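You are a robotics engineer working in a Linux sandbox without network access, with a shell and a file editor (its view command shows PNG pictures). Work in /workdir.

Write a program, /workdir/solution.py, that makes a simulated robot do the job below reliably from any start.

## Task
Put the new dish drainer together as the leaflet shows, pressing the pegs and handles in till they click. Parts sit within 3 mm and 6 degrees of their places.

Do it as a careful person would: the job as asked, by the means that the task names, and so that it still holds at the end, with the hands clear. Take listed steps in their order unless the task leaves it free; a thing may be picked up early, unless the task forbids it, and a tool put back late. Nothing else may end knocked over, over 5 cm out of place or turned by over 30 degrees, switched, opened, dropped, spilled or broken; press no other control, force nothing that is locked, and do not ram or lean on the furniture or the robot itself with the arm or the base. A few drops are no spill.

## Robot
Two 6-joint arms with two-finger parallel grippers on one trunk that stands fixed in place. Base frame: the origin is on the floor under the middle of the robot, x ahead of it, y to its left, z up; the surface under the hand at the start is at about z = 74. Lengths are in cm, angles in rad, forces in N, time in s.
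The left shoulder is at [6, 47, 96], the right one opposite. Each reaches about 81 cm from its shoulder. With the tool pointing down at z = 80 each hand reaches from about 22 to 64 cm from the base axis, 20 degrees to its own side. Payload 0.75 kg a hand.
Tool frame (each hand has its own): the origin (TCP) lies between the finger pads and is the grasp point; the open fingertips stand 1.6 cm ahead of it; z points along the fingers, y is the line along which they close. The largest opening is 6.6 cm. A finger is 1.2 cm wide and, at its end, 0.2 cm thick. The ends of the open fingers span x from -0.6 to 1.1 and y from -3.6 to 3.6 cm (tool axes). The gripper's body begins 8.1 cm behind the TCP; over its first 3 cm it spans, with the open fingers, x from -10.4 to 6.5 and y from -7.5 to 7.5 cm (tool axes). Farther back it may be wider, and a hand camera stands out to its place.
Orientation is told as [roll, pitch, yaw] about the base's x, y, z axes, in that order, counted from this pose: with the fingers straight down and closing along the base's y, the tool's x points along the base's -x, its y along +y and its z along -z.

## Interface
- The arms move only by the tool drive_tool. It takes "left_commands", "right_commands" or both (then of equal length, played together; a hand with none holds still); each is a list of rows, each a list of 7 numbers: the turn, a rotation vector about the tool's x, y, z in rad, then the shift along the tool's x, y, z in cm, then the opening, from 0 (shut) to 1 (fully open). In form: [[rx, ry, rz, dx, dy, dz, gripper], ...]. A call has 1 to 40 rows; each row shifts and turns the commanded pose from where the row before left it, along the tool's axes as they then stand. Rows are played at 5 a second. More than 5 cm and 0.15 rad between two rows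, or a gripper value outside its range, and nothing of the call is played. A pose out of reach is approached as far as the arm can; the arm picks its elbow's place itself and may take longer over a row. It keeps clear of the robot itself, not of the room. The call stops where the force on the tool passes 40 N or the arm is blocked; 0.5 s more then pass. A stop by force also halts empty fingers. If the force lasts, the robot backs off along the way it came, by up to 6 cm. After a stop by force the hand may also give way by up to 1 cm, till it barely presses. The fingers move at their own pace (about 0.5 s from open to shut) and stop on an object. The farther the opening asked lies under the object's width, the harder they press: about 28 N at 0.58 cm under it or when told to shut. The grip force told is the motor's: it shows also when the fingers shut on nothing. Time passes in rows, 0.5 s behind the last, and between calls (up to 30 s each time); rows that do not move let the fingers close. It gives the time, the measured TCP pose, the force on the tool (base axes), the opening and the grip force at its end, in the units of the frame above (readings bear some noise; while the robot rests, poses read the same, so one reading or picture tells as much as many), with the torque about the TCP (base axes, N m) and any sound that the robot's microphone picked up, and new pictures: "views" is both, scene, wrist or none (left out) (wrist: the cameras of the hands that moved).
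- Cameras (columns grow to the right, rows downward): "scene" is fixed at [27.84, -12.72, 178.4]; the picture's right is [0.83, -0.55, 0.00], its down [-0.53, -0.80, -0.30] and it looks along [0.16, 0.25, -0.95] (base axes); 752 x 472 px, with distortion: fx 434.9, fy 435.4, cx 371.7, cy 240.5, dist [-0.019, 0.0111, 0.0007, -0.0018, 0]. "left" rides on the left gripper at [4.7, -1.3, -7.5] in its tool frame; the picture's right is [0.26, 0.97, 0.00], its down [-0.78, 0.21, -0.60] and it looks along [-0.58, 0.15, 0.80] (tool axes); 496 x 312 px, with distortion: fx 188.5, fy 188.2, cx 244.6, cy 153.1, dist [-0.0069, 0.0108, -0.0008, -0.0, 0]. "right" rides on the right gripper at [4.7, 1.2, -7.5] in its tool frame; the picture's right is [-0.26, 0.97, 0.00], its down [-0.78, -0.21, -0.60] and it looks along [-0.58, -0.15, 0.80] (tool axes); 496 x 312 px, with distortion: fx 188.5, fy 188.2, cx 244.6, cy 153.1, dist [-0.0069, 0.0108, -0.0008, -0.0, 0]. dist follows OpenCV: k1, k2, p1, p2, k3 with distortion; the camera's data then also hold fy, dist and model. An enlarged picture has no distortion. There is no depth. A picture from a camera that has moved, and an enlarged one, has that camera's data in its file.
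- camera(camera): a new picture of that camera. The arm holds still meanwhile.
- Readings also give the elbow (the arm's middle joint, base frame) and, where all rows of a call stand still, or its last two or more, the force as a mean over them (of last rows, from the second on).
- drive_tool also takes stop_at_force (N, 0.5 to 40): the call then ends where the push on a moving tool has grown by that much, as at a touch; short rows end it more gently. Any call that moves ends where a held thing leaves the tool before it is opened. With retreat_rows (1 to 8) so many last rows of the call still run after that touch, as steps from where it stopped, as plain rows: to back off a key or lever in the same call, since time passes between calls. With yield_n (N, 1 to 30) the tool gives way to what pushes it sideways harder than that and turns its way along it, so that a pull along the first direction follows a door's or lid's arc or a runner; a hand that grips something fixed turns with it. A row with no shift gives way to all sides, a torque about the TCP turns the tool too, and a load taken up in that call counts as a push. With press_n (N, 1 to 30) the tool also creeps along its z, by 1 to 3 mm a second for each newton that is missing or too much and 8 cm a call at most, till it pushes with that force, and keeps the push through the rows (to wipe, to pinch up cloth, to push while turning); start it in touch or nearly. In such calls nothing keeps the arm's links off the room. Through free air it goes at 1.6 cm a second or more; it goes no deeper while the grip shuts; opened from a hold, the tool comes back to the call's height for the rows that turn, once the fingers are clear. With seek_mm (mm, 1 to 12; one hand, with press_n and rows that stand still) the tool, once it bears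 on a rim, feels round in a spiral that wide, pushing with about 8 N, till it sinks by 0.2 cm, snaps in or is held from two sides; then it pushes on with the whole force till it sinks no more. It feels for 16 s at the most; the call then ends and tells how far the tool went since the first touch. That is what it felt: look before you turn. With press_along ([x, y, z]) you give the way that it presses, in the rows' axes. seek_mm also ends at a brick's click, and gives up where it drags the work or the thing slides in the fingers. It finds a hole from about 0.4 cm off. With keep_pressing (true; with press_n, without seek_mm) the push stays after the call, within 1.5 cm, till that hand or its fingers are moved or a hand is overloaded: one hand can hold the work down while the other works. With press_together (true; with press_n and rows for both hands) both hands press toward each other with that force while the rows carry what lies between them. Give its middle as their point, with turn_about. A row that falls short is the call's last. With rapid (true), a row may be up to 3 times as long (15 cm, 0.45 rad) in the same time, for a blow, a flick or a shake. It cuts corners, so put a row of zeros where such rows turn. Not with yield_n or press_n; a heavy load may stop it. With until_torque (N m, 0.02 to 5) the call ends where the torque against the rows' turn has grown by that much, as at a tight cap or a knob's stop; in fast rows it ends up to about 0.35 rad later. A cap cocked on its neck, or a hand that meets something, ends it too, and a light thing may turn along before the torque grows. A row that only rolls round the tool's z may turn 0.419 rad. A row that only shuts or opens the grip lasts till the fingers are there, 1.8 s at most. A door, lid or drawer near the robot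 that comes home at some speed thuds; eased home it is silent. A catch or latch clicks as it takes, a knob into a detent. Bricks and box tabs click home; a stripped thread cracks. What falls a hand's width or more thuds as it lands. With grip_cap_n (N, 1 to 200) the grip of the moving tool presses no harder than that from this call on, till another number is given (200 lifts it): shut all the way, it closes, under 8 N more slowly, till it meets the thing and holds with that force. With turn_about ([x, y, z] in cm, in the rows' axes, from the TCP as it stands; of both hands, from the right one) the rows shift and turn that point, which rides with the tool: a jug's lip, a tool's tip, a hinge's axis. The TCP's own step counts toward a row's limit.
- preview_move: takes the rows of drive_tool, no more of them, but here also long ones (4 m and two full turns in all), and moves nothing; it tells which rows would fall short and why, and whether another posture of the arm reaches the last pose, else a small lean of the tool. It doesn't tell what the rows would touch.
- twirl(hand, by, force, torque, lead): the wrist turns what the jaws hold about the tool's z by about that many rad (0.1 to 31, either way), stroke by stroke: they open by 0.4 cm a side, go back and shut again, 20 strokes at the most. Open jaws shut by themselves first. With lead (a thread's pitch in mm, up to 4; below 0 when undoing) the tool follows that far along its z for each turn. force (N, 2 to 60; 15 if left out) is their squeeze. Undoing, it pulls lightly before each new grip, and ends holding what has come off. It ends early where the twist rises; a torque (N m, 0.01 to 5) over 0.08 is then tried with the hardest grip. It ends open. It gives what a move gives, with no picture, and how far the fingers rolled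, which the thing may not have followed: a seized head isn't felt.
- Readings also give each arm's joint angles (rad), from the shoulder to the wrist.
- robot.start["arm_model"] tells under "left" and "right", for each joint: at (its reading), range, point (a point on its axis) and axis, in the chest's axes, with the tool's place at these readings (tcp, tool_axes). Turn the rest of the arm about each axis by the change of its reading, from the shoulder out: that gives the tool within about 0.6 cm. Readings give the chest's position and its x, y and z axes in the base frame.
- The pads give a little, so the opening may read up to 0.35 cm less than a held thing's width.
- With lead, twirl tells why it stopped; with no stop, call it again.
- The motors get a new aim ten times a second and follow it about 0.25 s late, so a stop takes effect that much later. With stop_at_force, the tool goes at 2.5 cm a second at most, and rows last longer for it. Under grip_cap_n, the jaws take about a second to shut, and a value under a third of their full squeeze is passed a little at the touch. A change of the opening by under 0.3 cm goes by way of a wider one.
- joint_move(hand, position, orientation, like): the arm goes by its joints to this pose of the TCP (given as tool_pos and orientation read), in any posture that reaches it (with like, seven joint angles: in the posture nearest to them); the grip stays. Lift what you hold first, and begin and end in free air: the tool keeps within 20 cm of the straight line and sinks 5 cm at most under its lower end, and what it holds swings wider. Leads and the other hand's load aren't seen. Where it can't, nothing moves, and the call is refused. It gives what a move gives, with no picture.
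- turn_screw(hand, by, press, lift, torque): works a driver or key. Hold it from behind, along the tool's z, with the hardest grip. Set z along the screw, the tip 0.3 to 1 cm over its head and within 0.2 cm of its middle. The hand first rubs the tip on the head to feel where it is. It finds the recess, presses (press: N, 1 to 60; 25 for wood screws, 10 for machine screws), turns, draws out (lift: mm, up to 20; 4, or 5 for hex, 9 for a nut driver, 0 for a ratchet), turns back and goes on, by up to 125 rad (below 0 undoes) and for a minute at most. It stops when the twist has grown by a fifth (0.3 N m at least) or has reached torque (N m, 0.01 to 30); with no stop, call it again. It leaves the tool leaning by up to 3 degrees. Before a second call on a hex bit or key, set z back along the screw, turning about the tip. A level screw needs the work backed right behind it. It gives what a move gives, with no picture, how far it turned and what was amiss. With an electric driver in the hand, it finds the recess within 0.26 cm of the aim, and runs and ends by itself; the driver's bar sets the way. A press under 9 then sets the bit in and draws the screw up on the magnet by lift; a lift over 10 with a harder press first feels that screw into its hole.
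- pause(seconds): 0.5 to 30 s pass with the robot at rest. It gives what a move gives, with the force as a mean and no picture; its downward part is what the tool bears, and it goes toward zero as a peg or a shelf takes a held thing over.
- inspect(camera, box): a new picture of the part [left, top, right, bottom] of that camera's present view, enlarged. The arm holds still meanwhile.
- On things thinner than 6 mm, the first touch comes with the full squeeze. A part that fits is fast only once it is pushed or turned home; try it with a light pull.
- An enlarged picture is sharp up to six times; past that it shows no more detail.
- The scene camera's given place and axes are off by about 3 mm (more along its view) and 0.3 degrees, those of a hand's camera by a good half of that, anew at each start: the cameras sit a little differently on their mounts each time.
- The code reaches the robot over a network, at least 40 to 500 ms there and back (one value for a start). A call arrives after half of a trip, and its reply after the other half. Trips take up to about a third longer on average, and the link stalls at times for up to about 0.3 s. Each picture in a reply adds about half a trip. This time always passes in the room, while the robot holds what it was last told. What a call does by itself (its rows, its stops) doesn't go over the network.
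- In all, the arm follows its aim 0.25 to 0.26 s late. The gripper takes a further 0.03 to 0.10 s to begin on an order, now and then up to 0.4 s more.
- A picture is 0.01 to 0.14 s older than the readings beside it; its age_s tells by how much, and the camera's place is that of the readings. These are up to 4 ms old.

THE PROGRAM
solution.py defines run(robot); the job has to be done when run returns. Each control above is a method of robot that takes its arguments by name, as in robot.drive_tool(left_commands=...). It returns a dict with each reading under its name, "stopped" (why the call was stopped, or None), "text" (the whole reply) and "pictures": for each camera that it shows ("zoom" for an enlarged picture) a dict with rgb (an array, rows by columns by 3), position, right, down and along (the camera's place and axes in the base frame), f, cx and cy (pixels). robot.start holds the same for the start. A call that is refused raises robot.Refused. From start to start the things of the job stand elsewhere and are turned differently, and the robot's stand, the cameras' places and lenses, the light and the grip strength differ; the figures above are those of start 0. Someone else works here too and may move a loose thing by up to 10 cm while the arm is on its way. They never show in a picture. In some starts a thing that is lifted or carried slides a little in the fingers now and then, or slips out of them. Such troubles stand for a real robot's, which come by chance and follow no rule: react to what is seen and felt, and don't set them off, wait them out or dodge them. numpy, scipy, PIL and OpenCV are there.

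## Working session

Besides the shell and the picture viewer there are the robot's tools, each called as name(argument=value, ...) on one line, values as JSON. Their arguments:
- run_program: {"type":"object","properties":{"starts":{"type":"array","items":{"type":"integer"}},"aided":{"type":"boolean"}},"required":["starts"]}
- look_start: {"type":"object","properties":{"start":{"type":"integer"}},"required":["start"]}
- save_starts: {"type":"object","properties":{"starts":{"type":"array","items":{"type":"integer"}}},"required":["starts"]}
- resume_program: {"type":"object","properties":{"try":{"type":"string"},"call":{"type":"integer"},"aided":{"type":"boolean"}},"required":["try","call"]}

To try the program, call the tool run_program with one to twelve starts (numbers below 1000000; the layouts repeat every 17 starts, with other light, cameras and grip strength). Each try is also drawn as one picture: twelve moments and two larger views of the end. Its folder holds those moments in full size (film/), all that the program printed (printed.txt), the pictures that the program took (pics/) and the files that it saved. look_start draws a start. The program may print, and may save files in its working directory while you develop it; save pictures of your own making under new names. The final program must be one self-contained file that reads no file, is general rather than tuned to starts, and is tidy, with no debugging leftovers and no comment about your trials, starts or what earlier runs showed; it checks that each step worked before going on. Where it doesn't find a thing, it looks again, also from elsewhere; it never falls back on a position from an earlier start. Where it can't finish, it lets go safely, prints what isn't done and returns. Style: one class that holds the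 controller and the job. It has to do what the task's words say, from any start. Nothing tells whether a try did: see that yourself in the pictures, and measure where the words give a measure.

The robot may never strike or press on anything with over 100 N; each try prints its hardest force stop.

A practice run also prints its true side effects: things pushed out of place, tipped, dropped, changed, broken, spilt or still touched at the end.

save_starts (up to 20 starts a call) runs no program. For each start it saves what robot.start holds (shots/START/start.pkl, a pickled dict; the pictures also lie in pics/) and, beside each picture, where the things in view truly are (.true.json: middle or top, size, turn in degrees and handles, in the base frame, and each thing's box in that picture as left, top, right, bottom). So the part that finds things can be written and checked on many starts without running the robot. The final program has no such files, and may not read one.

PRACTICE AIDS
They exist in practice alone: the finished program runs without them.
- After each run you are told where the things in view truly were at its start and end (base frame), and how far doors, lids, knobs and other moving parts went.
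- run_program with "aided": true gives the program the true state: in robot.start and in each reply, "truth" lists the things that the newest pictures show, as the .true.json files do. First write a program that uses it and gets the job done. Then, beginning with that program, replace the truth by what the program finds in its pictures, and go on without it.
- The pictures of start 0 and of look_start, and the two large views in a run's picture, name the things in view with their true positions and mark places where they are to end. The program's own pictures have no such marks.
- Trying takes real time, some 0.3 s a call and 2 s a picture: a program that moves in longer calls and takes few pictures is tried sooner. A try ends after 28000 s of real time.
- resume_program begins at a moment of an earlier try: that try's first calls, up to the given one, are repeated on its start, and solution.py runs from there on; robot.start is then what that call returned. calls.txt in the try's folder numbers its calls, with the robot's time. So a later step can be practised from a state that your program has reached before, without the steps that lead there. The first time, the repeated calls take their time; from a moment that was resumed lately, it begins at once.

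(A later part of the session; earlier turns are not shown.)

```bash
cd /workdir; cat dev/c_vision.py dev/d_arm.py
```

```text
# ---------------------------------------------------------------- pictures


def make_view(picture):
    """An undistorted picture with its camera's pose and the channels in which edges are sought."""
    T = np.eye(4)
    T[:3, :3] = Rotation.from_matrix(np.column_stack([picture[k] for k in ("right", "down", "along")])).as_matrix()
    T[:3, 3] = picture["position"]
    rgb = picture["rgb"].astype(np.float32)
    r, g, b = cv2.split(rgb)
    channels = [np.log(0.4 * g + 0.6 * b + 30),
                1.5 * np.clip((r - g) / (r + g + 20), 0.1, 0.6),
                1.5 * np.clip((g - r) / (r + g + 20), 0.0, 0.5),
                np.log(r + 30),
                4 * np.log(b + 200) - 2 * np.log(r + 200)]
    return SimpleNamespace(T=T, f=picture["f"], centre=np.array([picture["cx"], picture["cy"]]), rgb=rgb,
                           channels=channels, slopes={}, fits=[], hidden=np.zeros(r.shape, np.uint8), fingers=None)


def slopes(view, blur):
    """Gradients (channel, row, column, 2) of the view at this blur, scaled to the height of a step."""
    if blur not in view.slopes:
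        soft = [cv2.GaussianBlur(c, (0, 0), blur) for c in view.channels]
        gain = 2.5 * math.hypot(blur, 0.9) / 8
        view.slopes[blur] = np.stack([np.dstack([cv2.Sobel(c, -1, 1, 0), cv2.Sobel(c, -1, 0, 1)]) for c in soft]) * gain
    return view.slopes[blur]


def project(view, points):
    """Pixels and depths of points."""
    q = (np.asarray(points, float) - view.T[:3, 3]) @ view.T[:3, :3]
    depth = np.maximum(q[..., 2], 0.5)
    return view.centre + view.f * q[..., :2] / depth[..., None], depth


def lookup(image, pixels, outside=0):
    """The image's values at the nearest pixels."""
    x, y = np.rint(np.clip(pixels, -1, 9999)).astype(int).T
    inside = (x >= 0) & (y >= 0) & (x < image.shape[1]) & (y < image.shape[0])
    return np.where(inside, image[np.where(inside, y, 0), np.where(inside, x, 0)], outside).T


def paint_hull(mask, pixels):
    corners = np.rint(np.clip(pixels, -8000, 8000) * 8).astype(np.int32)
    cv2.fillConvexPoly(mask, cv2.convexHull(corners), 1, shift=3)


def silhouette(view, kind, T):
    mask = np.zeros_like(view.hidden)
    form = SHAPES[kind]
    for corners in form.blocks:
        pixels, depth = project(view, carry(T, corners))
        if depth.min() > 1:
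            paint_hull(mask, pixels)
    if len(form.rods):
        centres = carry(T, form.rods[:, :3])
        across = unit(np.cross(centres - view.T[:3, 3], view.T[:3, 1]))
        other = unit(np.cross(across, centres - view.T[:3, 3]))
        angles = np.arange(12)[:, None, None] * math.pi / 6
        pixels, depth = project(view, centres + form.rods[:, 6:7] * (np.cos(angles) * across + np.sin(angles) * other))
        for k in np.flatnonzero(depth.min(axis=0) > 1):
            paint_hull(mask, pixels[:, k])
    return mask


def grown(mask, pixels):
    size = 2 * max(1, round(pixels)) + 1
    return cv2.dilate(mask, np.ones((size, size), np.uint8))


def edges_of(view, kind, T, hidden=None, above=-1.0):
    """The edges that a thing at T shows in the view: point, tangent, way to the brighter side (own axes), channel."""
    form = SHAPES[kind]
    eye = carry(inverse(T), view.T[:3, 3])
    e = form.edges
    sight = unit(eye - e[:, :3])
    first, second = (e[:, 6:9] * sight).sum(1) > 0.06, (e[:, 9:12] * sight).sum(1) > 0.06
    both, outline = first & second, (first != second) & (e[:, 20] > 0)
    contrast = np.where(both, e[:, 18] - e[:, 19], np.where(e[:, 21] >= 0, 1, np.where(first, e[:, 18], e[:, 19]) - FLOOR))
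    side = np.where(first[:, None], e[:, 12:15], e[:, 15:18]) * np.sign(contrast)[:, None]
    channel = np.where(both, e[:, 22], np.maximum(e[:, 21], LIGHT))
    rows = [np.column_stack([e[:, :6], side, channel, outline])[(both | outline) & (contrast != 0)]]
    r = form.rods
    sight = unit(eye - r[:, :3])
    across = np.cross(r[:, 3:6], sight)
    slant = np.linalg.norm(across, axis=1)
    sides = [(r[slant > 0.12], sign * unit(across[slant > 0.12])) for sign in (-1, 1)]
    for k in np.flatnonzero((slant[1:-1] < np.minimum(slant[:-2], slant[2:]) - 1e-4) & (slant[1:-1] < 0.14)) + 1:
        sides.append((r[[k] * 24], unit(np.cross(ring(1, 1, 1, 0.26)[1], sight[k]))))
    for centres, out in sides:
        along = unit(np.cross(out, eye - centres[:, :3]))
        rows.append(np.column_stack([centres[:, :3] + centres[:, 6:7] * out, along, -out, centres[:, 7], np.ones(len(out))]))
    rows = np.vstack(rows)
    pixels, normals, depth = edge_pixels(view, rows, T)
    covered = view.hidden if hidden is None else view.hidden | hidden
    keep = (lookup(covered, pixels + 3 * normals, 1) == 0) & (lookup(covered, pixels - 3 * normals, 1) == 0)
    keep &= (depth > 2) & (rows[:, 2] > above)
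    if form.blocks:
        keep &= (rows[:, 10] == 0) | (lookup(silhouette(view, kind, T), pixels - 2.5 * normals) == 0)
    rows = rows[keep]
    if view.fingers:
        mount, opening = view.fingers
        rays = mount[:3, 3] + np.linspace(0.25, 0.97, 30)[:, None, None] * (carry(mount @ inverse(view.T) @ T, rows[:, :3]) - mount[:3, 3])
        rows = rows[hand_gaps(rays, opening + 0.24 * (1.6 - rays[..., 2]))[:2].min(axis=(0, 1)) > 0]
    if len(form.boxes):
        ray = eye - rows[:, None, :3]
        ray[np.abs(ray) < 1e-6] = 1e-6
        a, b = (form.boxes[:, :3] + 0.04 - rows[:, None, :3]) / ray, (form.boxes[:, 3:] - 0.04 - rows[:, None, :3]) / ray
        enter, leave = np.minimum(a, b).max(2), np.maximum(a, b).min(2)
        rows = rows[~((enter < leave) & (enter > 0)).any(1)]
    return rows


def edge_pixels(view, rows, T):
    """Pixels of the edges, their normals in the picture (toward the brighter side) and their depths."""
    points = carry(T, rows[:, :3])
    pixels, depth = project(view, points)
    along = project(view, points + 0.02 * rows[:, 3:6] @ T[:3, :3].T)[0] - pixels
    side = project(view, points + 0.02 * rows[:, 6:9] @ T[:3, :3].T)[0] - pixels
    normals = unit(along[:, ::-1] * [1, -1])
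    return pixels, normals * np.where((normals * side).sum(1) < 0, -1, 1)[:, None], depth


def match_edges(view, rows, T, reach):
    """For each edge: its pixel, its normal, the way along that to the best edge in the picture, and that one's weight."""
    pixels, normals, _ = edge_pixels(view, rows, T)
    blur = 2.0 if reach > 7 else 1.0
    ways = np.arange(-math.ceil(reach) - 1, math.ceil(reach) + 2)
    probes = (pixels[:, None] + ways[None, :, None] * normals[:, None]).astype(np.float32)
    found = np.zeros(probes.shape, np.float32)
    for channel in np.unique(rows[:, 9]).astype(int):
        mine = rows[:, 9] == channel
        found[mine] = cv2.remap(slopes(view, blur)[channel], probes[mine], None, cv2.INTER_LINEAR)
    rise = (found * normals[:, None]).sum(2)
    rise = np.where(rows[:, 9:10] == PALE, np.abs(rise), rise)
    straight = rise > 0.88 * np.linalg.norm(found, axis=2)
    left, mid, right = rise[:, :-2], rise[:, 1:-1], rise[:, 2:]
    worth = np.clip((mid - 0.03) / 0.12, 0, 1) * straight[:, 1:-1] * (mid >= left) * (mid > right)
    best = np.argmax(worth * np.sqrt(np.clip(mid, 0, 0.6)) * np.exp(-(ways[1:-1] / reach) ** 2), axis=1)
    k = np.arange(len(rows)), best
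    fine = 0.5 * (left[k] - right[k]) / np.minimum(left[k] - 2 * mid[k] + right[k], -1e-6)
    return pixels, normals, ways[1:-1][best] + np.clip(fine, -0.5, 0.5), worth[k]


def edge_rates(view, rows, T, normals, pivot):
    """How far each edge moves along its normal for a shift, and a turn about the pivot (outer axes)."""
    points = carry(T, rows[:, :3])
    pixels, depth = project(view, points)
    slant = ((pixels - view.centre) * normals).sum(1) / view.f
    rate = np.column_stack([normals, -slant]) @ view.T[:3, :3].T * (view.f / depth)[:, None]
    return np.hstack([rate, np.cross(points - pivot, rate)])


def refine(view, rows, T, prior, spread, reaches):
    """Moves T till its edges lie on the picture's. prior: the expected pose's frame (T's own at that pose, pivot) and spread."""
    expected, frame = prior
    axes = np.kron(np.eye(2), frame[:3, :3])
    stiffness = axes @ np.diag(1 / np.square(spread)) @ axes.T
    offset = inverse(expected) @ frame
    for reach in reaches:
        _, normals, way, weight = match_edges(view, rows, T, reach)
        here = T @ offset
        rates, gone = edge_rates(view, rows, T, normals, here[:3, 3]), step_between(frame, here)
        step, scale = np.zeros(6), max(0.7, reach / 4)
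        for soft in (2.0, 1.4, 1.0, 1.0):
            w = weight / (1 + ((way - rates @ step) / (soft * scale)) ** 2) ** 2 / (2.5 * scale) ** 2
            step = np.linalg.solve(rates.T * w @ rates + stiffness, rates.T * w @ way - stiffness @ gone)
        T = moved(here, step) @ inverse(offset)
    return T


def agreement(view, rows, T):
    """The share of the edges that the picture shows in their places."""
    if len(rows) < 12:
        return 0.0
    _, _, way, weight = match_edges(view, rows, T, 2.5)
    return float(np.mean(np.sqrt(weight) * np.exp(-(way / 1.5) ** 2)))


def hide_fingers(view, tool, opening):
    """Marks the pixels of a hand's view that its own fingers cover."""
    wedge = [(x, y, z) for z, xs, ys in ((1.65, (-0.4, 0.9), (0, 0.3)), (-4.4, (-2.6, 2.7), (0, 2.2))) for x in xs for y in ys]
    root = [(x, y, z) for z, xs in ((-4.0, (-3.0, 2.5)), (-5.0, (-3.0, 2.9)), (-6.6, (-3.0, 2.3))) for x in xs for y in (0, 4.4)]
    for side in (-1, 1):
        for corners in (wedge, root):
            paint_hull(view.hidden, project(view, carry(tool, (np.array(corners) + [0, opening / 2, 0]) * [1, side, 1]))[0])
    view.hidden = grown(view.hidden, 2)


def grid(*axes):
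    return np.stack(np.meshgrid(*axes, indexing="ij"), -1).reshape(-1, len(axes))


def span(reach, step):
    count = math.floor(reach / step + 0.5)
    return np.arange(-count, count + 1) * step


def likely_steps(view, rows, T, pivot, steps, slack, count):
    """Those few of the steps (shift, turn about the pivot) that best lay the edges within slack pixels of the picture's."""
    rows = rows[np.random.default_rng(0).permutation(len(rows))[:260]]
    _, normals, _ = edge_pixels(view, rows, T)
    sectors = np.rint(np.arctan2(normals[:, 1], normals[:, 0]) * 8 / math.pi).astype(int) % 16
    kinds, index = np.unique(rows[:, 9].astype(int) * 16 + sectors, return_inverse=True)
    maps = []
    for kind in kinds:
        slope = slopes(view, 1.3)[kind // 16]
        rise = slope @ np.float32([math.cos(kind * math.pi / 8), math.sin(kind * math.pi / 8)])
        rise = np.abs(rise) if kind // 16 == PALE else rise
        fit = np.clip((rise - 0.04) / 0.2, 0, 1) * (rise > 0.92 * cv2.magnitude(slope[..., 0].copy(), slope[..., 1].copy()))
        fit = cv2.GaussianBlur(cv2.dilate(fit, np.ones((2 * slack - 1,) * 2, np.uint8)), (0, 0), slack / 2)
        fit -= 0.7 * cv2.blur(fit, (10 * slack + 1,) * 2)
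        maps.append(cv2.copyMakeBorder(np.where(view.hidden > 0, np.float32(0), fit), 1, 1, 1, 1, cv2.BORDER_CONSTANT, value=0))
    maps, arms, scores = np.array(maps), (carry(T, rows[:, :3]) - pivot).astype(np.float32), []
    for chunk in np.array_split(steps, len(steps) // 1500 + 1):
        turns = (view.T[:3, :3].T @ Rotation.from_rotvec(chunk[:, 3:]).as_matrix()).astype(np.float32)
        q = turns @ arms.T + ((pivot + chunk[:, :3] - view.T[:3, 3]) @ view.T[:3, :3]).astype(np.float32)[:, :, None]
        scale = view.f / np.maximum(q[:, 2], 0.5)
        x = np.clip(q[:, 0] * scale + view.centre[0] + 1.5, 0, maps.shape[2] - 1).astype(np.int32)
        y = np.clip(q[:, 1] * scale + view.centre[1] + 1.5, 0, maps.shape[1] - 1).astype(np.int32)
        scores.append(maps[index, y, x].mean(1))
    scores, best = np.concatenate(scores), []
    middle = arms[:: max(1, len(arms) // 6)]
    places = steps[:, None, :3] + np.cross(steps[:, None, 3:], middle)
    apart = 4 * slack * np.linalg.norm(middle.mean(0) + pivot - view.T[:3, 3]) / view.f
    for _ in range(count):
        k = int(np.argmax(scores))
        best.append(steps[k])
        scores[np.linalg.norm(places - places[k], axis=2).max(1) < apart] = -9
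    return best


def about(pivot, step):
    """The motion that turns about the pivot and shifts, as a pose."""
    return pose(pivot + step[:3], step[3:]) @ pose(-pivot)


def scene_edges(view, things, others=()):
    """The edges of several things (kind, pose, height above which it shows) in the base frame, as far as nothing hides them."""
    eye, rows = view.T[:3, 3], []
    covers = [(np.linalg.norm(T[:3, 3] - eye), silhouette(view, kind, T)) for kind, T, _ in [*things, *others]]
    for k, (kind, T, above) in enumerate(things):
        hidden = np.zeros_like(view.hidden)
        for j, (far, cover) in enumerate(covers):
            if j != k and (far < covers[k][0] or not SHAPES[kind].blocks):
                hidden |= cover
        mine = edges_of(view, kind, T, hidden, above)
        mine[:, :9] = (mine[:, :9].reshape(-1, 3) @ T[:3, :3].T).reshape(-1, 9)
        mine[:, :3] += T[:3, 3]
        rows.append(mine)
    return np.vstack(rows)


def register(view, things, others, frame, spread, steps=None, slack=4):
    """The motion that lays the things on the view, and how well. It is a small one in the frame, or near one of the steps."""
    still, pivot = np.eye(4), frame[:3, 3]
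    rows = scene_edges(view, things, others)
    if len(rows) < 12:
        return still, 0.0
    tries = [still]
    if steps is not None:
        tries += [about(pivot, step) for step in likely_steps(view, rows, still, pivot, steps, slack, 4)]
    tries = [refine(view, rows, E, (still, frame), spread, (10, 7, 5, 3)) for E in tries]
    E = max(tries, key=lambda E: agreement(view, rows, E))
    camera, view.T = view.T, inverse(E) @ view.T
    rows = scene_edges(view, things, others)
    view.T = camera
    E = refine(view, rows, E, (still, frame), spread, (4, 3, 2, 2))
    view.fits.append((rows, E))
    return E, agreement(view, rows, E)


# ---------------------------------------------------------------- the arms

SHOULDER = dict(left=np.array([6.0, 47.0, 96.0]), right=np.array([6.0, -47.0, 96.0]))
UPPER_ARM, FOREARM, HAND, STRETCHED = 30.6, 30.0, 20.0, 59.6
FULL_OPENING = 6.6
STIFFNESS = np.array([90, 240, 230, 25, 80, 10])  # N m per rad


def wrist_of(hand, T):
    """The wrist's place from the shoulder, for one tool pose or an array of them."""
    return T[..., :3, 3] - HAND * T[..., :3, 2] - SHOULDER[hand]


def joints_of(hand, T):
    """Joint angles (first axis) that give the tool this pose, with the elbow up; the arm is stretched where it is too far."""
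    x, y, z = np.moveaxis(wrist_of(hand, T), -1, 0)
    far = np.minimum(np.sqrt(x * x + y * y + z * z), STRETCHED)
    bend = np.arccos((far ** 2 - UPPER_ARM ** 2 - FOREARM ** 2) / (2 * UPPER_ARM * FOREARM))
    waist = np.arctan2(y, x)
    lift = np.arctan2(np.hypot(x, y), z) - np.arctan2(FOREARM * np.sin(bend), UPPER_ARM + FOREARM * np.cos(bend))
    c, s, down, out = (a[..., None] for a in (np.cos(waist), np.sin(waist), np.cos(lift + bend), np.sin(lift + bend)))
    ahead, aside = c * T[..., 0, :3] + s * T[..., 1, :3], c * T[..., 1, :3] - s * T[..., 0, :3]
    under, along = down * ahead - out * T[..., 2, :3], out * ahead + down * T[..., 2, :3]
    return np.array([waist, lift, bend, np.arctan2(aside[..., 2], under[..., 2]), np.arccos(np.clip(along[..., 2], -1, 1)),
                     np.arctan2(along[..., 1], -along[..., 0])])


def strain(hand, T, margin=0.0):
    """A cost that is below 1 where the arm reaches the pose with room to spare."""
    q = joints_of(hand, T)
    far = np.linalg.norm(wrist_of(hand, T), axis=-1) + margin
    shares = [(far - 54) / 5, (30 - far) / 4, (abs(q[5]) - 2.3) / 0.5, (abs(q[3]) - 0.9) / 0.5, (0.8 - q[4]) / 0.4, (q[4] - 1.85) / 0.25]
    return np.max(shares, axis=0).clip(0) ** 4


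def pose_of(hand, q):
    """The tool's pose at these joint angles."""
    return (flat(*SHOULDER[hand], q[0]) @ pose(turn=(0, q[1], 0)) @ pose((0, 0, UPPER_ARM), (0, q[2], 0))
            @ flat(0, 0, FOREARM, q[3]) @ pose(turn=(0, q[4], 0)) @ flat(0, 0, HAND, q[5]))


def joint_rates(hand, q):
    """The tool's step (rows) for a turn of each joint (columns)."""
    T = pose_of(hand, q)
    return np.column_stack([step_between(T, pose_of(hand, q + nudge)) for nudge in np.eye(6) * 1e-5]) / 1e-5


def play(q):
    """How far each joint's aim must lead before the joint follows, in rad. The shoulder's grows with its load."""
    out = UPPER_ARM * math.sin(q[1]) + FOREARM * math.sin(q[1] + q[2])
    return np.array([0.003, 0.00026 * max(out, 25), 0.006, 0.004, 0.0035, 0.0035])


def tool_pose(place, orientation):
    T = pose(place)
    T[:3, :3] = Rotation.from_euler("xyz", orientation).as_matrix()
    return T @ TOOL_DOWN


def bearing(hand, T):
    x, y, _ = T[:3, 3] - SHOULDER[hand]
    return math.atan2(y, x)


def line(hand, A, B, pace):
    """Poses from A (left out) straight to B, turning the way that the wrist can."""
    ends = []
    for T in (A, B):
        angles = Rotation.from_matrix((T @ TOOL_DOWN)[:3, :3]).as_euler("xyz")
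        angles[2] = bearing(hand, T) + wrap(angles[2] - bearing(hand, T))
        ends.append(np.r_[T[:3, 3], angles])
    way = ends[1] - ends[0]
    count = max(1, math.ceil(np.linalg.norm(way[:3]) / pace), math.ceil(np.linalg.norm(way[3:]) / (0.03 * pace)))
    return [tool_pose(*np.split(ends[0] + way * k / count, 2)) for k in range(1, count + 1)]


def rows_through(aims, opening):
    """The rows of drive_tool that lead from the first aim through the others."""
    rows = []
    for A, B in zip(aims, aims[1:]):
        step = inverse(A) @ B
        count = max(1, math.ceil(np.linalg.norm(step[:3, 3]) / 4.9), math.ceil(np.linalg.norm(turn_of(step)) / 0.145))
        turn, shift = turn_of(step) / count, step[:3, 3] / count
        for k in range(count):
            rows.append([*turn.tolist(), *(shift @ pose(turn=k * turn)[:3, :3]).tolist(), min(1.0, max(0.0, opening / FULL_OPENING))])
    return rows


def hand_gaps(points, opening):
    """How far points (tool axes) lie outside the fingers, their roots, their rail, the camera and the gripper's body."""
    x, y, z = np.moveaxis(points, -1, 0)
    out, back, wide = np.abs(y) - opening / 2, 1.6 - z, np.abs(x - 0.25)
    pieces = [(-back, -out, 0.93 * (out - 0.2 - 0.39 * back), 0.95 * (wide - 0.6 - 0.34 * back), wide - 2.7, out - 4.4),
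              (z + 4.1, wide - 2.7, -out, out - 4.4),
              (z + 6.5, wide - 3.0, np.abs(y) - 7.5),
              (z + 6.4, np.abs(x - 4.7) - 2.0, np.abs(y) - 3.4),
              (z + 8.1, x - 6.5, -10.4 - x, np.abs(y) - 7.5)]
    return np.array([np.max(piece, axis=0) for piece in pieces])


def clearance(tool, opening, balls):
    """The gap between the hand and the nearest of these balls (centre, radius)."""
    near = balls[np.abs(balls[:, :3] - tool[:3, 3]).max(1) < 18]
    return float((hand_gaps((near[:, :3] - tool[:3, 3]) @ tool[:3, :3], opening) - near[:, 3]).min(initial=9))
```

```bash
cd /workdir; cat dev/e_survey.py dev/e_zplan.py
```

```text
# ---------------------------------------------------------------- the table from above

CELL = 0.5
MAP_X, MAP_Y = np.arange(12, 88, CELL), np.arange(-66, 70, CELL)
PLANAR = [1.5, 1.5, 0.02, 0.001, 0.001, 0.1]


def from_above(view, image, height):
    """An image of the view, laid out on the map's cells at this height over the table."""
    pixels = project(view, grid(MAP_X, MAP_Y, [TABLE_Z + height]))[0].reshape(len(MAP_X), -1, 2)
    return cv2.remap(image.astype(np.float32), pixels.astype(np.float32), None, cv2.INTER_LINEAR)


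def colours(view):
    """Masks of the view's wood, greys, tray colour, red and teal. The wood's own colour sets the white balance."""
    r, g, b = cv2.split(np.log(cv2.GaussianBlur(view.rgb, (0, 0), 0.7) + 8))
    warm, yellow = r - g, g - b
    brown = (warm > 0.2) & (warm < 0.6) & (yellow > 0.1)
    warm, yellow = warm - np.median(warm[brown]) + 0.35, yellow - np.median(yellow[brown]) + 0.25
    light = np.exp(g - np.median(g[brown]))
    red, teal = (warm > 0.7) | ((warm > 0.14) & (yellow < 0.1) & (light < 0.65)), warm < -0.3
    return SimpleNamespace(wood=(warm > 0.24) & ~red & (yellow > 0.1), grey=(np.abs(warm) < 0.14) & (np.abs(yellow) < 0.13),
                           tray=(warm < 0.23) & ~teal & (yellow > 0.17), red=red, teal=teal, light=light)


def table_edge(view, masks):
    """How far ahead the table begins."""
    middle = np.abs(MAP_Y) < 55
    wood = from_above(view, masks.wood * masks.light, 0)[:, middle].mean(1)
    rise = wood[3:] - wood[:-3]
    return float(MAP_X[np.argmax(rise[: len(rise) * 2 // 5])] + 1.5 * CELL)


def peaks(scores, count, apart):
    """The best few cells (x, y, layer) of scores (layer, x, y) that lie apart from each other."""
    layers, best, found = scores.argmax(0), scores.max(0), []
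    for _ in range(count):
        i, j = np.unravel_index(np.argmax(best), best.shape)
        found.append((MAP_X[i], MAP_Y[j], layers[i, j]))
        best[np.hypot(MAP_X[:, None] - MAP_X[i], MAP_Y - MAP_Y[j]) < apart] = -9
    return found


def dish_guesses(view, masks, kind):
    """Poses at which a patch of the dish's colour and size lies, either way round."""
    own = masks.grey if kind == "base" else masks.tray
    patch = from_above(view, own + 0.5 * (masks.red | masks.teal), 1.0)
    half = SHAPES[kind].edges[:, :2].max(0)
    cells, yaws, scores = grid(span(23, CELL), span(23, CELL), [0]), np.radians(np.arange(0, 180, 4)), []
    for yaw in yaws:
        out = (np.abs(carry(flat(0, 0, 0, -yaw), cells)[:, :2]) - half).max(1).reshape(int(math.sqrt(len(cells))), -1)
        inside, border, around = out < 0, (out < 0) & (out > -2), (out > 0) & (out < 2)
        kernel = 0.5 * inside / inside.sum() + 0.5 * border / border.sum() - 0.7 * around / around.sum()
        scores.append(cv2.filter2D(patch, -1, kernel.astype(np.float32)))
    return [flat(x, y, TABLE_Z, yaws[k] + flip) for x, y, k in peaks(np.array(scores), 3, 12) for flip in (0, math.pi)]


def cup_guesses(view, masks):
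    """Places at which something red of a cup's size stands."""
    layers = [cv2.blur(from_above(view, masks.red, height), (9, 9)) for height in (1.0, 3.5, 6.0, 8.8)]
    beyond = np.minimum(*[cv2.blur(from_above(view, masks.red, height), (9, 9)) for height in (-5.0, 14.5)])
    scores = 0.5 * np.mean(layers, axis=0) + 0.5 * np.min(layers, axis=0) - 0.1 * beyond
    return [(x, y) for x, y, _ in peaks(scores[None], 6, 5.5) if scores[MAP_X == x, MAP_Y == y] > 0.45]


def fit_flat(view, host, contents, T, others=(), shift=1.5, turn=0.07, slack=2):
    """Lays a thing that stands on the table, with what it holds, on a view of the scene camera."""
    things = [(host, T, -1)] + [(kind, T @ at, 1.15) for kind, at in contents]
    steps = grid(span(shift, 0.3), span(shift, 0.3), [0], [0], [0], span(turn, 0.025 if contents or host != "cup" else 0.1))
    E, score = register(view, things, others, T, PLANAR, steps, slack)
    T = E @ T
    return flat(*T[:3, 3], yaw_of(T)), score


def find_dish(view, masks, name, contents, last):
    """The pose of the base or of a tray, sought first where it last stood, and how well it fits."""
    fits = [fit_flat(view, name, contents, T) for T in last]
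    if not fits or fits[0][1] < 0.5:
        for T in dish_guesses(view, masks, name):
            fits.append(fit_flat(view, name, contents, T))
            if fits[-1][1] > 0.5:
                break
    return max(fits, key=lambda fit: fit[1])


def open_ground(view, masks, things, edge):
    """How far each cell of the map lies from anything but these things (kind, pose). Greys near the table's edge are the robot's."""
    known = np.zeros_like(view.hidden)
    for kind, T in things:
        paint_hull(known, project(view, carry(T, np.vstack([SHAPES[kind].edges[:, :3], SHAPES[kind].rods[:, :3]])))[0])
    strange = from_above(view, ~masks.wood & (grown(known, 4) == 0) & (masks.light > 0.3), 0) > 0.5
    robot = (grown((from_above(view, masks.grey, 0) > 0.5).astype(np.uint8), 2) > 0) & (MAP_X[:, None] < edge + 25)
    cells = cv2.morphologyEx((strange & ~robot & (MAP_X[:, None] > edge + 2)).astype(np.uint8), cv2.MORPH_OPEN, np.ones((4, 4), np.uint8))
    return CELL * (cv2.distanceTransform(1 - cells, cv2.DIST_L2, 5) - cv2.distanceTransform(cells, cv2.DIST_L2, 5))


# ---------------------------------------------------------------- grasps

# Per kind: height of the grip on the part, its width there, the opening to come with and the one to let go with.
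GRIP = dict(tall=(8.95, 0.7, 2.8, 1.3), low=(6.15, 0.7, 2.8, 1.2), handle=(6.0, 0.9, 3.0, 1.6), peg=(7.2, 1.2, 3.4, 2.4), cup=(7.4, 5.2, 6.6, 6.1))
# Parts travel this far above their seats.
CARRY = 10.9


def grasps(kind):
    """Tool poses in the part's frame by style and turn, and a cost for each style. The tool leans with its camera's side down."""
    count = dict(peg=12, cup=4).get(kind, 2)
    styles = grid([0, 0.2, 0.36, 0.5, 0.64], [0, -0.12, 0.12] if count == 2 else [0])
    poses = [[flat(0, 0, GRIP[kind][0], 2 * math.pi * k / count) @ pose((0 if kind == "peg" else -2.4 * lean, 0, 0), (roll, 0, 0))
              @ pose(turn=(0, -lean, 0)) @ TOOL_DOWN @ pose((-0.25, 0, -0.7)) for k in range(count)] for lean, roll in styles]
    return np.array(poses), 0.5 * styles[:, 0] + 12 * styles[:, 0] ** 4 + np.abs(styles[:, 1])


GRASPS = {kind: grasps(kind) for kind in GRIP}

# The base is moved by a grip across its rim and the wall of an empty socket: place, turn and width of such grips.
RIM_GRIPS = [(x, -8.875, 0, 5.25) for x in (-10.8, -3.6, 3.6, 10.8)] + [(x, 0, QUARTER, 2.8) for x in (-15.6, 15.6)] + [(9.5, 10.665, 0, 1.67)]
# For each way to hold the base: the tool's pose in the base's frame, the width and the lean.
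HOLDS = [(flat(x, y, 0.75, turn + flip) @ pose((0, 0, 0.6 * lean), (0, -lean, 0)) @ TOOL_DOWN @ pose((-0.25, 0, -1.6)), width, lean)
         for x, y, turn, width in RIM_GRIPS for flip in (0, math.pi) for lean in (0, 0.35)]


def seat_pose(seat):
    _, x, y, turn = seat
    return flat(x, y, FLOOR_Z, turn)


def balls_of(things):
    """Balls (centre, radius) that cover the upper parts of these things (kind, pose)."""
    return np.vstack([np.zeros((0, 4))] + [np.column_stack([carry(T, SHAPES[kind].balls[:, :3]), SHAPES[kind].balls[:, 3]]) for kind, T in things])


def crowding(kind, T, opening, balls):
    """For each grasp of a part at T, a cost for the hand's coming near the balls."""
    gaps = np.array([[clearance(T @ G, opening, balls) for G in row] for row in GRASPS[kind][0]])
    return (np.maximum(1.2 - gaps, 0) / 0.9) ** 2 + 20 * (gaps < 0)


# ---------------------------------------------------------------- where the base should stand

SHIFT_STEP, TURN_STEP, TURNS = 1.25, math.pi / 24, 48
NEVER = 1e4


def over_table(poses, points):
    """Where points of a level frame lie (pose, point, x and y) at each of its poses."""
    return np.tensordot(poses[:, :2, [0, 1, 3]], np.column_stack([points[:, :2], np.ones(len(points))]), (2, 1)).transpose(0, 2, 1)


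def at_cells(image, points):
    """A map's values under the points."""
    i = np.clip((points[..., 0] - MAP_X[0]) / CELL + 0.5, 0, len(MAP_X) - 1).astype(int)
    j = np.clip((points[..., 1] - MAP_Y[0]) / CELL + 0.5, 0, len(MAP_Y) - 1).astype(int)
    return image[i, j]


def gaps_to(T, half, radius):
    """How far each cell of the map lies outside a rounded rectangle."""
    out = np.abs(carry(inverse(T), grid(MAP_X, MAP_Y, [0]))[:, :2]) - half + radius
    return (np.linalg.norm(out.clip(0), axis=1) + out.max(1).clip(None, 0) - radius).reshape(len(MAP_X), -1)


def height_map(balls, trays):
    """For each cell, the height that the hand has to stay above."""
    heights = np.zeros((len(MAP_X), len(MAP_Y)), np.float32)
    for T in trays:
        heights[gaps_to(T, (14.5, 11.5), 1.8) < 0.2] = TABLE_Z + 1.5
    for x, y, z, radius in balls[np.argsort(balls[:, 2])]:
        centre = round((y - MAP_Y[0]) / CELL), round((x - MAP_X[0]) / CELL)
        cv2.circle(heights, centre, round((radius + 1.3) / CELL), z + radius + 0.8, -1)
    return heights


def bumps(bases, tool, opening, heights):
    """At which poses of the base the hand, at this pose in the base's frame, comes under the heights."""
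    out = opening / 2
    points = carry(tool, np.vstack([grid([0.25], [-out - 0.3, out + 0.3], [1.5]), grid([-1.3, 1.8], [-out - 1.3, out + 1.3], [-1.3]),
                                    grid([-2.4, 0, 2.9], [-out - 4.4, -out - 2, out + 2, out + 4.4], [-4.1]),
                                    grid([-2.7, 3.2], span(7.5, 2.5), [-6.5]), grid([6.7], span(3.4, 2.2), [-6.4]), grid([6.5], span(7.5, 2.5), [-8.1])]))
    points = points[TABLE_Z + points[:, 2] < heights.max()]
    return (TABLE_Z + points[:, 2] < at_cells(heights, over_table(bases, points))).any(1)


def base_lattice(base, gaps, cups, edge):
    """The poses that the base can take: poses, the present one's number, pairs of neighbours, the cost of each such move and of each pose."""
    xs, ys = base[0, 3] + span(30, SHIFT_STEP), base[1, 3] + span(30, SHIFT_STEP)
    xs = xs[(xs >= min(edge + 9, base[0, 3])) & (xs <= max(edge + 30, base[0, 3]))]
    cells = grid(xs, ys, yaw_of(base) + TURN_STEP * np.arange(TURNS))
    poses = np.tile(np.eye(4), (len(cells), 1, 1))
    poses[:, :3, :3] = Rotation.from_rotvec(cells[:, 2:] * UP).as_matrix()
    poses[:, :3, 3] = cells * [1, 1, 0] + TABLE_Z * UP
    outlines = over_table(poses, ring(17, 11.5, 1.65, 2.5)[0])
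    gap = at_cells(gaps, outlines).min(1)
    here = np.argmin(np.abs(poses - base).sum((1, 2)))
    free = gap >= min(-0.6, gap[here])
    number = np.where(free, np.cumsum(free) - 1, -1).reshape(len(xs), len(ys), TURNS)
    overhang = np.maximum(edge - outlines[free, :, 0].min(1), 0)
    unease = 0.1 * np.maximum(0.8 - gap[free], 0) + 0.002 * overhang ** 2
    toll = 1 + np.maximum(1.2 - gap[free], 0) ** 2 + 1.5 * (at_cells(cups, outlines[free]).min(1) < 2) + 0.015 * overhang ** 2
    padded, pairs, costs = np.pad(number, ((1, 1), (1, 1), (0, 0)), constant_values=-1), [], []
    for i, j, k in grid(*[[-1, 0, 1]] * 3)[14:]:
        other = np.roll(padded, (i, j, k), (0, 1, 2))[1:-1, 1:-1]
        both = (number >= 0) & (other >= 0)
        pairs.append(np.column_stack([number[both], other[both]]))
        costs.append(0.012 * math.hypot(SHIFT_STEP * i, SHIFT_STEP * j, 14 * TURN_STEP * k) * toll[pairs[-1]].sum(1))
    return SimpleNamespace(poses=poses[free], here=number.ravel()[here], pairs=np.vstack(pairs), costs=np.concatenate(costs), unease=unease, overhang=overhang)


def hold_graph(lattice, heights, effort):
    """Nodes: each pose of the base, free and then in each hold that a hand can have on it. Links: taking hold, letting go and dragging."""
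    count = len(lattice.poses)
    holds, states, links = [(None, -1)], [np.arange(count)], []
    for hand in SHOULDER:
        for k, (G, width, lean) in enumerate(HOLDS):
            cost = effort(hand, lattice.poses @ G, 1.0)
            able = np.flatnonzero(cost < 1)
            able = able[~bumps(lattice.poses[able], G, width, heights)]
            node = np.full(count, -1)
            node[able] = sum(map(len, states)) + np.arange(len(able))
            ends = able[~bumps(lattice.poses[able], G, width + 1.3, heights)]
            ends_cost = 0.7 + lean + cost[ends]
            pairs = node[lattice.pairs]
            both = (pairs >= 0).all(1)
            links += [np.column_stack([ends, node[ends], ends_cost, np.full(len(ends), k)]),
                      np.column_stack([pairs[both], lattice.costs[both] * (1 + cost[lattice.pairs[both, 0]]), np.full(both.sum(), k)])]
            holds += [(hand, k)]
            states.append(able)
    return SimpleNamespace(links=np.vstack(links), state=np.concatenate(states), hold=np.repeat(np.arange(len(holds)), list(map(len, states))), holds=holds)


def after_drags(graph, costs, filled):
    """The least cost of each pose if the base may first be dragged, with these seats filled; and the node from which each node is reached."""
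    balls = balls_of([(seat[0], seat_pose(seat)) for seat in filled])
    usable = np.array([clearance(G, width + 1.3, balls) > 0.6 and all(math.dist(seat[1:3], G[:2, 3]) > 3 for seat in filled) for G, width, _ in HOLDS])
    a, b, cost, _ = graph.links[usable[graph.links[:, 3].astype(int)]].T
    source, known, cost = len(graph.state), np.flatnonzero(costs < NEVER), cost * (1 + len(filled) / 14)
    matrix = csr_matrix((np.r_[cost, cost, costs[known] + 1], (np.r_[a, b, np.full(len(known), source)], np.r_[b, a, known])), (source + 1,) * 2)
    least, before = dijkstra(matrix, indices=source, return_predecessors=True)
    return least[: len(costs)] - 1, before


def cheapest_course(lattice, graph, steps, filled, seating):
    """The drags and seatings that finish the job. steps: for each, the orders (seat, part) it may be done in; seating gives their costs by pose."""
    costs, history = np.where(np.arange(len(lattice.poses)) == lattice.here, 0, np.inf), []
    for orders in steps:
        first, tried = after_drags(graph, costs, filled), []
        for order in orders:
            done, trail = list(filled), []
            for seat, part in order:
                if not trail:
                    mine, before = first
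                elif seat[0] in ("tall", "low"):
                    before = None
                else:
                    mine, before = after_drags(graph, mine, done)
                mine = mine + seating(seat, part, done)
                done.append(seat)
                trail.append((seat, part, before))
            tried.append((mine, trail))
        costs, filled = np.min([mine for mine, _ in tried], axis=0), done
        history.append(tried)
    costs = costs + 0.3 * np.maximum(lattice.overhang - 1, 0)
    node, course = int(np.argmin(costs)), []
    total = costs[node]
    for tried in history[::-1] if total < NEVER else []:
        for seat, part, before in min(tried, key=lambda option: option[0][node])[1][::-1]:
            course.append(SimpleNamespace(seat=seat, part=part, path=[]))
            while before is not None and before[node] < len(graph.state):
                held, node = graph.hold[node], before[node]
                if graph.hold[node] and not held:
                    hand, k = graph.holds[graph.hold[node]]
                    course.append(SimpleNamespace(seat=None, hand=hand, hold=HOLDS[k], path=[]))
                if graph.hold[node]:
                    course[-1].path.insert(0, lattice.poses[graph.state[node]])
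    return course[::-1], total
```

```bash
cd /workdir; sed -n 1,260p dev/f_job.py
```

```text
# ---------------------------------------------------------------- the job

WRIST_BOX = [90, 0, 406, 199]
# The empty hand travels with its TCP at this height.
TRAVEL_Z = TABLE_Z + 13.2
# Where a part's foot is tried over its socket, one place after the other.
TRIES = [(0, 0), (0, 0)] + [(r * math.cos(a), r * math.sin(a)) for r, first in ((0.17, 0), (0.3, 0.6)) for a in first + 2.513 * np.arange(5)]


class DrainerJob:
    """Puts the drainer together. A step that does not work out raises RuntimeError."""

    def __init__(self, robot):
        self.robot, self.state, self.snapped = robot, robot.start, False
        self.arms = {}
        for hand in SHOULDER:
            read = self.read(hand)
            self.arms[hand] = SimpleNamespace(aim=read, opening=FULL_OPENING, sag=np.zeros(6), skew=np.zeros(6), parked=False,
                                              mount=inverse(read) @ make_view(robot.start["pictures"][hand]).T)
        self.dishes, self.edge, self.open_ground = {}, None, None
        # A part's host is a dish, a hand or None for the table; "at" is its pose there.
        self.parts = [SimpleNamespace(kind=kind, host=tray, at=flat(x, y, FLOOR_Z)) for tray in HOLDERS for kind, x, y in HOLDERS[tray]]
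        self.parts += [SimpleNamespace(kind="cup", host=None, at=None) for seat in SEATS if seat[0] == "cup"]
        self.filled = []

    # ------------------------------------------------------------ moving

    def read(self, hand):
        return tool_pose(self.state[hand + "_tool_pos"], self.state[hand + "_orientation"])

    def skewed(self, hand, T, sign=1):
        """From poses as the motors read them to the true ones, or back."""
        turn = flat(0, 0, 0, bearing(hand, T.reshape(-1, 4, 4).mean(0)))[:3, :3]
        return moved(T, sign * (self.arms[hand].skew.reshape(2, 3) @ turn.T).ravel())

    def tool(self, hand):
        return self.skewed(hand, self.read(hand))

    def effort(self, hand, tools, margin=0.0):
        return strain(hand, self.skewed(hand, tools, -1), margin)

    def drive(self, hand, aims, **options):
        """Plays the aims with the hand's present opening."""
        arm = self.arms[hand]
        aims = [pose_of(hand, joints_of(hand, T)) for T in aims]
        rows = rows_through([arm.aim, *aims], arm.opening)
        for first in range(0, len(rows), 40):
            self.state = self.robot.drive_tool(**{hand + "_commands": rows[first:first + 40]}, views="none", **options)
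            self.snapped |= any(word in self.state["text"] for word in ("snap", "click"))
            self.note("", text=True)
            if self.state["stopped"]:
                arm.aim = self.read(hand)
                raise RuntimeError(f"the {hand} arm was stopped: {self.state['stopped']}")
        arm.aim = aims[-1]

    def track(self, hand, targets, pace):
        """Aims that take the tool on straight lines through true poses, leading each joint by its play, and the last joint angles."""
        arm = self.arms[hand]
        corners = [self.read(hand)] + [self.skewed(hand, T, -1) for T in targets]
        q, side, aims = joints_of(hand, corners[0]), np.zeros(6), []
        for A, B in zip(corners, corners[1:]):
            for T in line(hand, A, B, pace):
                goal = joints_of(hand, T)
                turning = np.abs(goal - q) > 0.0008
                side, q = np.where(turning, np.sign(goal - q), side), np.where(turning, goal, q)
                aims.append(pose_of(hand, goal - arm.sag + play(goal) * side))
        return aims, goal

    def go(self, hand, *targets, pace=3.5):
        aims, goal = self.track(hand, targets, pace)
        self.drive(hand, aims + aims[-1:] * 2 + [pose_of(hand, goal - self.arms[hand].sag)])

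    def settle(self, hand, target, point=(0, 0, 0), within=0.2):
        """Brings this point of the tool right over its place. Each joint comes from the side that a way down would take."""
        arm = self.arms[hand]
        for gain in (0.8, 0.5, 0.4, 0.3):
            aims, goal = self.track(hand, [target], 1.5)
            lead = play(goal) * np.where(joints_of(hand, lifted(pose_of(hand, goal), -1)) - goal > -0.0008, 1, -1)
            back, forth, middle = (pose_of(hand, goal - arm.sag + share * lead) for share in (-1.1, 1, 0))
            self.drive(hand, aims[:-1] + [back] * 3 + [forth] * 3 + [middle])
            arm.sag += gain * np.clip(joints_of(hand, self.read(hand)) - goal, -0.02, 0.02)
            miss = carry(self.tool(hand), point) - carry(target, point)
            self.note("settle", miss)
            if math.hypot(*miss[:2]) < within and abs(miss[2]) < 0.3:
                break

    def push(self, hand, force, rows=4):
        """Builds up this downward force where the tool stands; tells how far the tool sank."""
        before = self.read(hand)
        q = joints_of(hand, before)
        torque = joint_rates(hand, q)[2] * -force / 100
        lead = play(q) * np.clip(torque / 0.3, -1, 1) - self.arms[hand].sag
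        self.drive(hand, [pose_of(hand, q + lead + min(1, k / rows) * torque / STIFFNESS) for k in range(1, rows + 3)])
        return before[2, 3] - self.read(hand)[2, 3]

    def set_opening(self, hand, opening):
        self.arms[hand].opening = opening
        self.drive(hand, [self.arms[hand].aim] * 3)
        return self.state[hand + "_opening"]

    def rise(self, hand, height):
        """Straight up to this height, gently at first."""
        T = self.tool(hand)
        way = height - T[2, 3]
        if way > 0.5:
            first, _ = self.track(hand, [lifted(T, min(way, 2.0))], 0.7)
            rest, goal = self.track(hand, [lifted(T, way)], 2.0)
            self.drive(hand, first + rest[1:] + [pose_of(hand, goal - self.arms[hand].sag)] * 2)

    def gate(self, hand, x, y, z):
        """A pose on the way to the hand's parking place, with the wrist unturned."""
        place = x, math.copysign(y, SHOULDER[hand][1]), z
        return tool_pose(place, (0, 0, bearing(hand, pose(place))))

    def park(self, hand):
        """Takes the hand out of the scene camera's view and the other hand's way."""
        if not self.arms[hand].parked:
            self.rise(hand, TRAVEL_Z + (7 if self.held(hand) else 0))
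            self.go(hand, self.gate(hand, 27, 26, 103), self.gate(hand, 12, 19, 102), self.gate(hand, -2, 21, 100))
            self.arms[hand].parked = True

    def travel(self, hand, T):
        """Over everything to a pose that is itself high enough."""
        arm = self.arms[hand]
        for other in SHOULDER.keys() - {hand}:
            self.park(other)
        gates = [self.gate(hand, 12, 19, 102), self.gate(hand, 27, 26, 103)] if arm.parked else []
        arm.parked = False
        self.go(hand, *gates, lifted(T, 0.5), T)

    # ------------------------------------------------------------ seeing

    def held(self, hand):
        return next((part for part in self.parts if part.host == hand), None)

    def place_of(self, part):
        if part.host in SHOULDER:
            return self.tool(part.host) @ part.at
        return self.dishes[part.host] @ part.at if part.host else part.at

    def standing(self, *but):
        """The parts (kind, pose) that stand on the table or in a dish."""
        return [(p.kind, self.place_of(p)) for p in self.parts if p.host not in SHOULDER and p.at is not None and not any(p is q for q in but)]

    def group(self, host):
        return [(host, self.dishes[host], -1)] + [(p.kind, self.place_of(p), 1.15) for p in self.parts if p.host == host]

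    def scene_view(self, box=None):
        rows, columns, _ = self.robot.start["pictures"]["scene"]["rgb"].shape
        box = np.clip(box or [0, 0, columns, rows], 0, [columns, rows] * 2).astype(int).tolist()
        return make_view(self.robot.inspect(camera="scene", box=box)["pictures"]["zoom"])

    def scene_zoom(self, point, half):
        middle, depth = project(make_view(self.robot.start["pictures"]["scene"]), point)
        half = half * self.robot.start["pictures"]["scene"]["f"] / depth
        return self.scene_view([*(middle - half), *(middle + half)])

    def survey(self):
        """Finds the base, the trays, the loose cups and the free ground with the scene camera."""
        for hand in SHOULDER:
            self.park(hand)
        view = self.scene_view()
        masks = colours(view)
        self.edge = self.edge or table_edge(view, masks)
        for name in ("base", *HOLDERS):
            contents = [(p.kind, p.at) for p in self.parts if p.host == name]
            T, score = find_dish(view, masks, name, contents, [self.dishes[name]] if name in self.dishes else [])
            self.note("survey", name, score, T[:2, 3], math.degrees(yaw_of(T)))
            if score < 0.3 and (contents or name == "base"):
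                raise RuntimeError(f"the {name} is not in sight")
            self.dishes[name] = T
        self.find_cups(view, masks)
        self.open_ground = open_ground(view, masks, self.standing() + list(self.dishes.items()), self.edge)
        self.note("surveyed", view=view)

    def find_cups(self, view, masks):
        cups, found = [part for part in self.parts if part.kind == "cup" and not part.host], []
        others = [(kind, T, -1) for kind, T in self.standing(*cups)]
        for x, y in cup_guesses(view, masks) if cups else []:
            inside = [name for name, T in self.dishes.items() if (np.abs(carry(inverse(T), (x, y, 0))[:2]) < SHAPES[name].edges[:, :2].max(0) - 1.5).all()]
            if "base" not in inside and x > self.edge:
                fits = [fit_flat(view, "cup", [], flat(x, y, TABLE_Z + FLOOR_Z * bool(inside), yaw), others, 1.5, 0.2) for yaw in (0, 0.52, 1.05)]
                found.append(max(fits, key=lambda fit: fit[1]))
        found.sort(key=lambda fit: -fit[1])
        for cup in cups:
            if not found or found[0][1] < 0.35:
                raise RuntimeError("a cup is not in sight")
            cup.at, score = fit_flat(self.scene_zoom(found[0][0][:3, 3] + 5 * UP, 10), "cup", [], found[0][0], others, 0.6, 0.2, 4)
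            self.note("survey cup", found[0][1], score, cup.at[:3, 3], math.degrees(yaw_of(cup.at)))
            found = [fit for fit in found if math.dist(fit[0][:2, 3], cup.at[:2, 3]) > 4]

    def wrist_view(self, hand):
        """A view of the hand's camera, in which a held part has been located."""
        arm, part, opening = self.arms[hand], self.held(hand), self.state[hand + "_opening"]
        view = make_view(self.robot.inspect(camera=hand, box=WRIST_BOX)["pictures"]["zoom"])
        view.read = view.T @ inverse(arm.mount)
        view.tool = self.skewed(hand, view.read)
        view.T = view.tool @ arm.mount
        if part:
            self.check_grip(hand)
            view.fingers = arm.mount, opening
            self.locate_held(view, part)
            view.fingers = None
            view.hidden |= grown(silhouette(view, part.kind, view.tool @ part.at), 2)
        hide_fingers(view, view.tool, opening)
        return view

    def locate_held(self, view, part):
        """Finds how the part lies in the fingers: about as before, unless the view plainly shows that it has slid."""
        things, frame = [(part.kind, view.tool @ part.at, -1)], view.tool @ pose((0.25, 0, 0.7))
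        slides = grid(span(0.6, 0.15), [0], span(1.05, 0.15), [0], span(0.15, 0.03), [0])
        slides = (slides.reshape(-1, 3) @ frame[:3, :3].T).reshape(-1, 6)
        slid = register(view, things, (), frame, [0.5, 0.15, 0.6, 0.05, 0.08, 0.02], slides, 3)
        kept = register(view, things, (), frame, [0.12, 0.12, 0.15, 0.03, 0.02, 0.02])
        E, score = slid if slid[1] > kept[1] + 0.06 else kept
        self.note("held", kept[1], slid[1], step_between(part.at, inverse(view.tool) @ E @ view.tool @ part.at))
        if score > 0.3:
            part.at = inverse(view.tool) @ E @ view.tool @ part.at

    def sight(self, hand, things, wide=False):
        """Finds how the hand truly stands from where its camera sees these things."""
        view = self.wrist_view(hand)
        steps = grid([0], [0], [0], span(0.14, 0.014), span(0.14, 0.014), span(0.12, 0.03)) if wide else None
        E, score = register(view, things, (), pose(view.T[:3, 3]), [1.5, 1.5, 1.0, 0.06, 0.06, 0.06], steps)
        view.tool, view.T = inverse(E) @ view.tool, inverse(E) @ view.T
        skew = step_between(view.read, view.tool).reshape(2, 3) @ flat(0, 0, 0, bearing(hand, view.read))[:3, :3]
        self.note("hand", things[0][0], score, skew.ravel(), view=view)
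        if score < 0.35 or np.linalg.norm(skew[0]) > 3.5 or np.linalg.norm(skew[1]) > 0.17:
            raise RuntimeError(f"the {things[0][0]} is not where it was")
        self.arms[hand].skew = skew.ravel()
        return view

    # ------------------------------------------------------------ handling

    def check_grip(self, hand):
        part = self.held(hand)
        if abs(self.state[hand + "_opening"] - GRIP[part.kind][1]) > 0.4:
            raise RuntimeError(f"the {part.kind} is not in the fingers")

    def come_over(self, hand, T, things, opening):
        """Brings the open hand to just over T by the sight of these things; gives the last view."""
        self.rise(hand, TRAVEL_Z)
        self.arms[hand].opening = opening
        self.travel(hand, lifted(T, TRAVEL_Z - T[2, 3]))
        self.sight(hand, things, wide=True)
        self.go(hand, lifted(T, TRAVEL_Z - T[2, 3]), lifted(T, 3.2), pace=2.0)
        return self.sight(hand, things)

    def pick(self, hand, part, G):
        kind, P = part.kind, self.place_of(part)
        view = self.come_over(hand, P @ G, self.group(part.host) if part.host else [(kind, P, 0.8)], GRIP[kind][2])
        if part.host:
            E, score = register(view, [(kind, P, 1.15)], (), P, [0.1, 0.1, 0.02, 0.02, 0.02, 0.02])
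            self.note("part", score, step_between(P, E @ P))
            if score < 0.3:
                raise RuntimeError(f"the {kind} is not in its holder")
            P = E @ P
        self.settle(hand, lifted(P @ G, 3.0), within=0.35)
```

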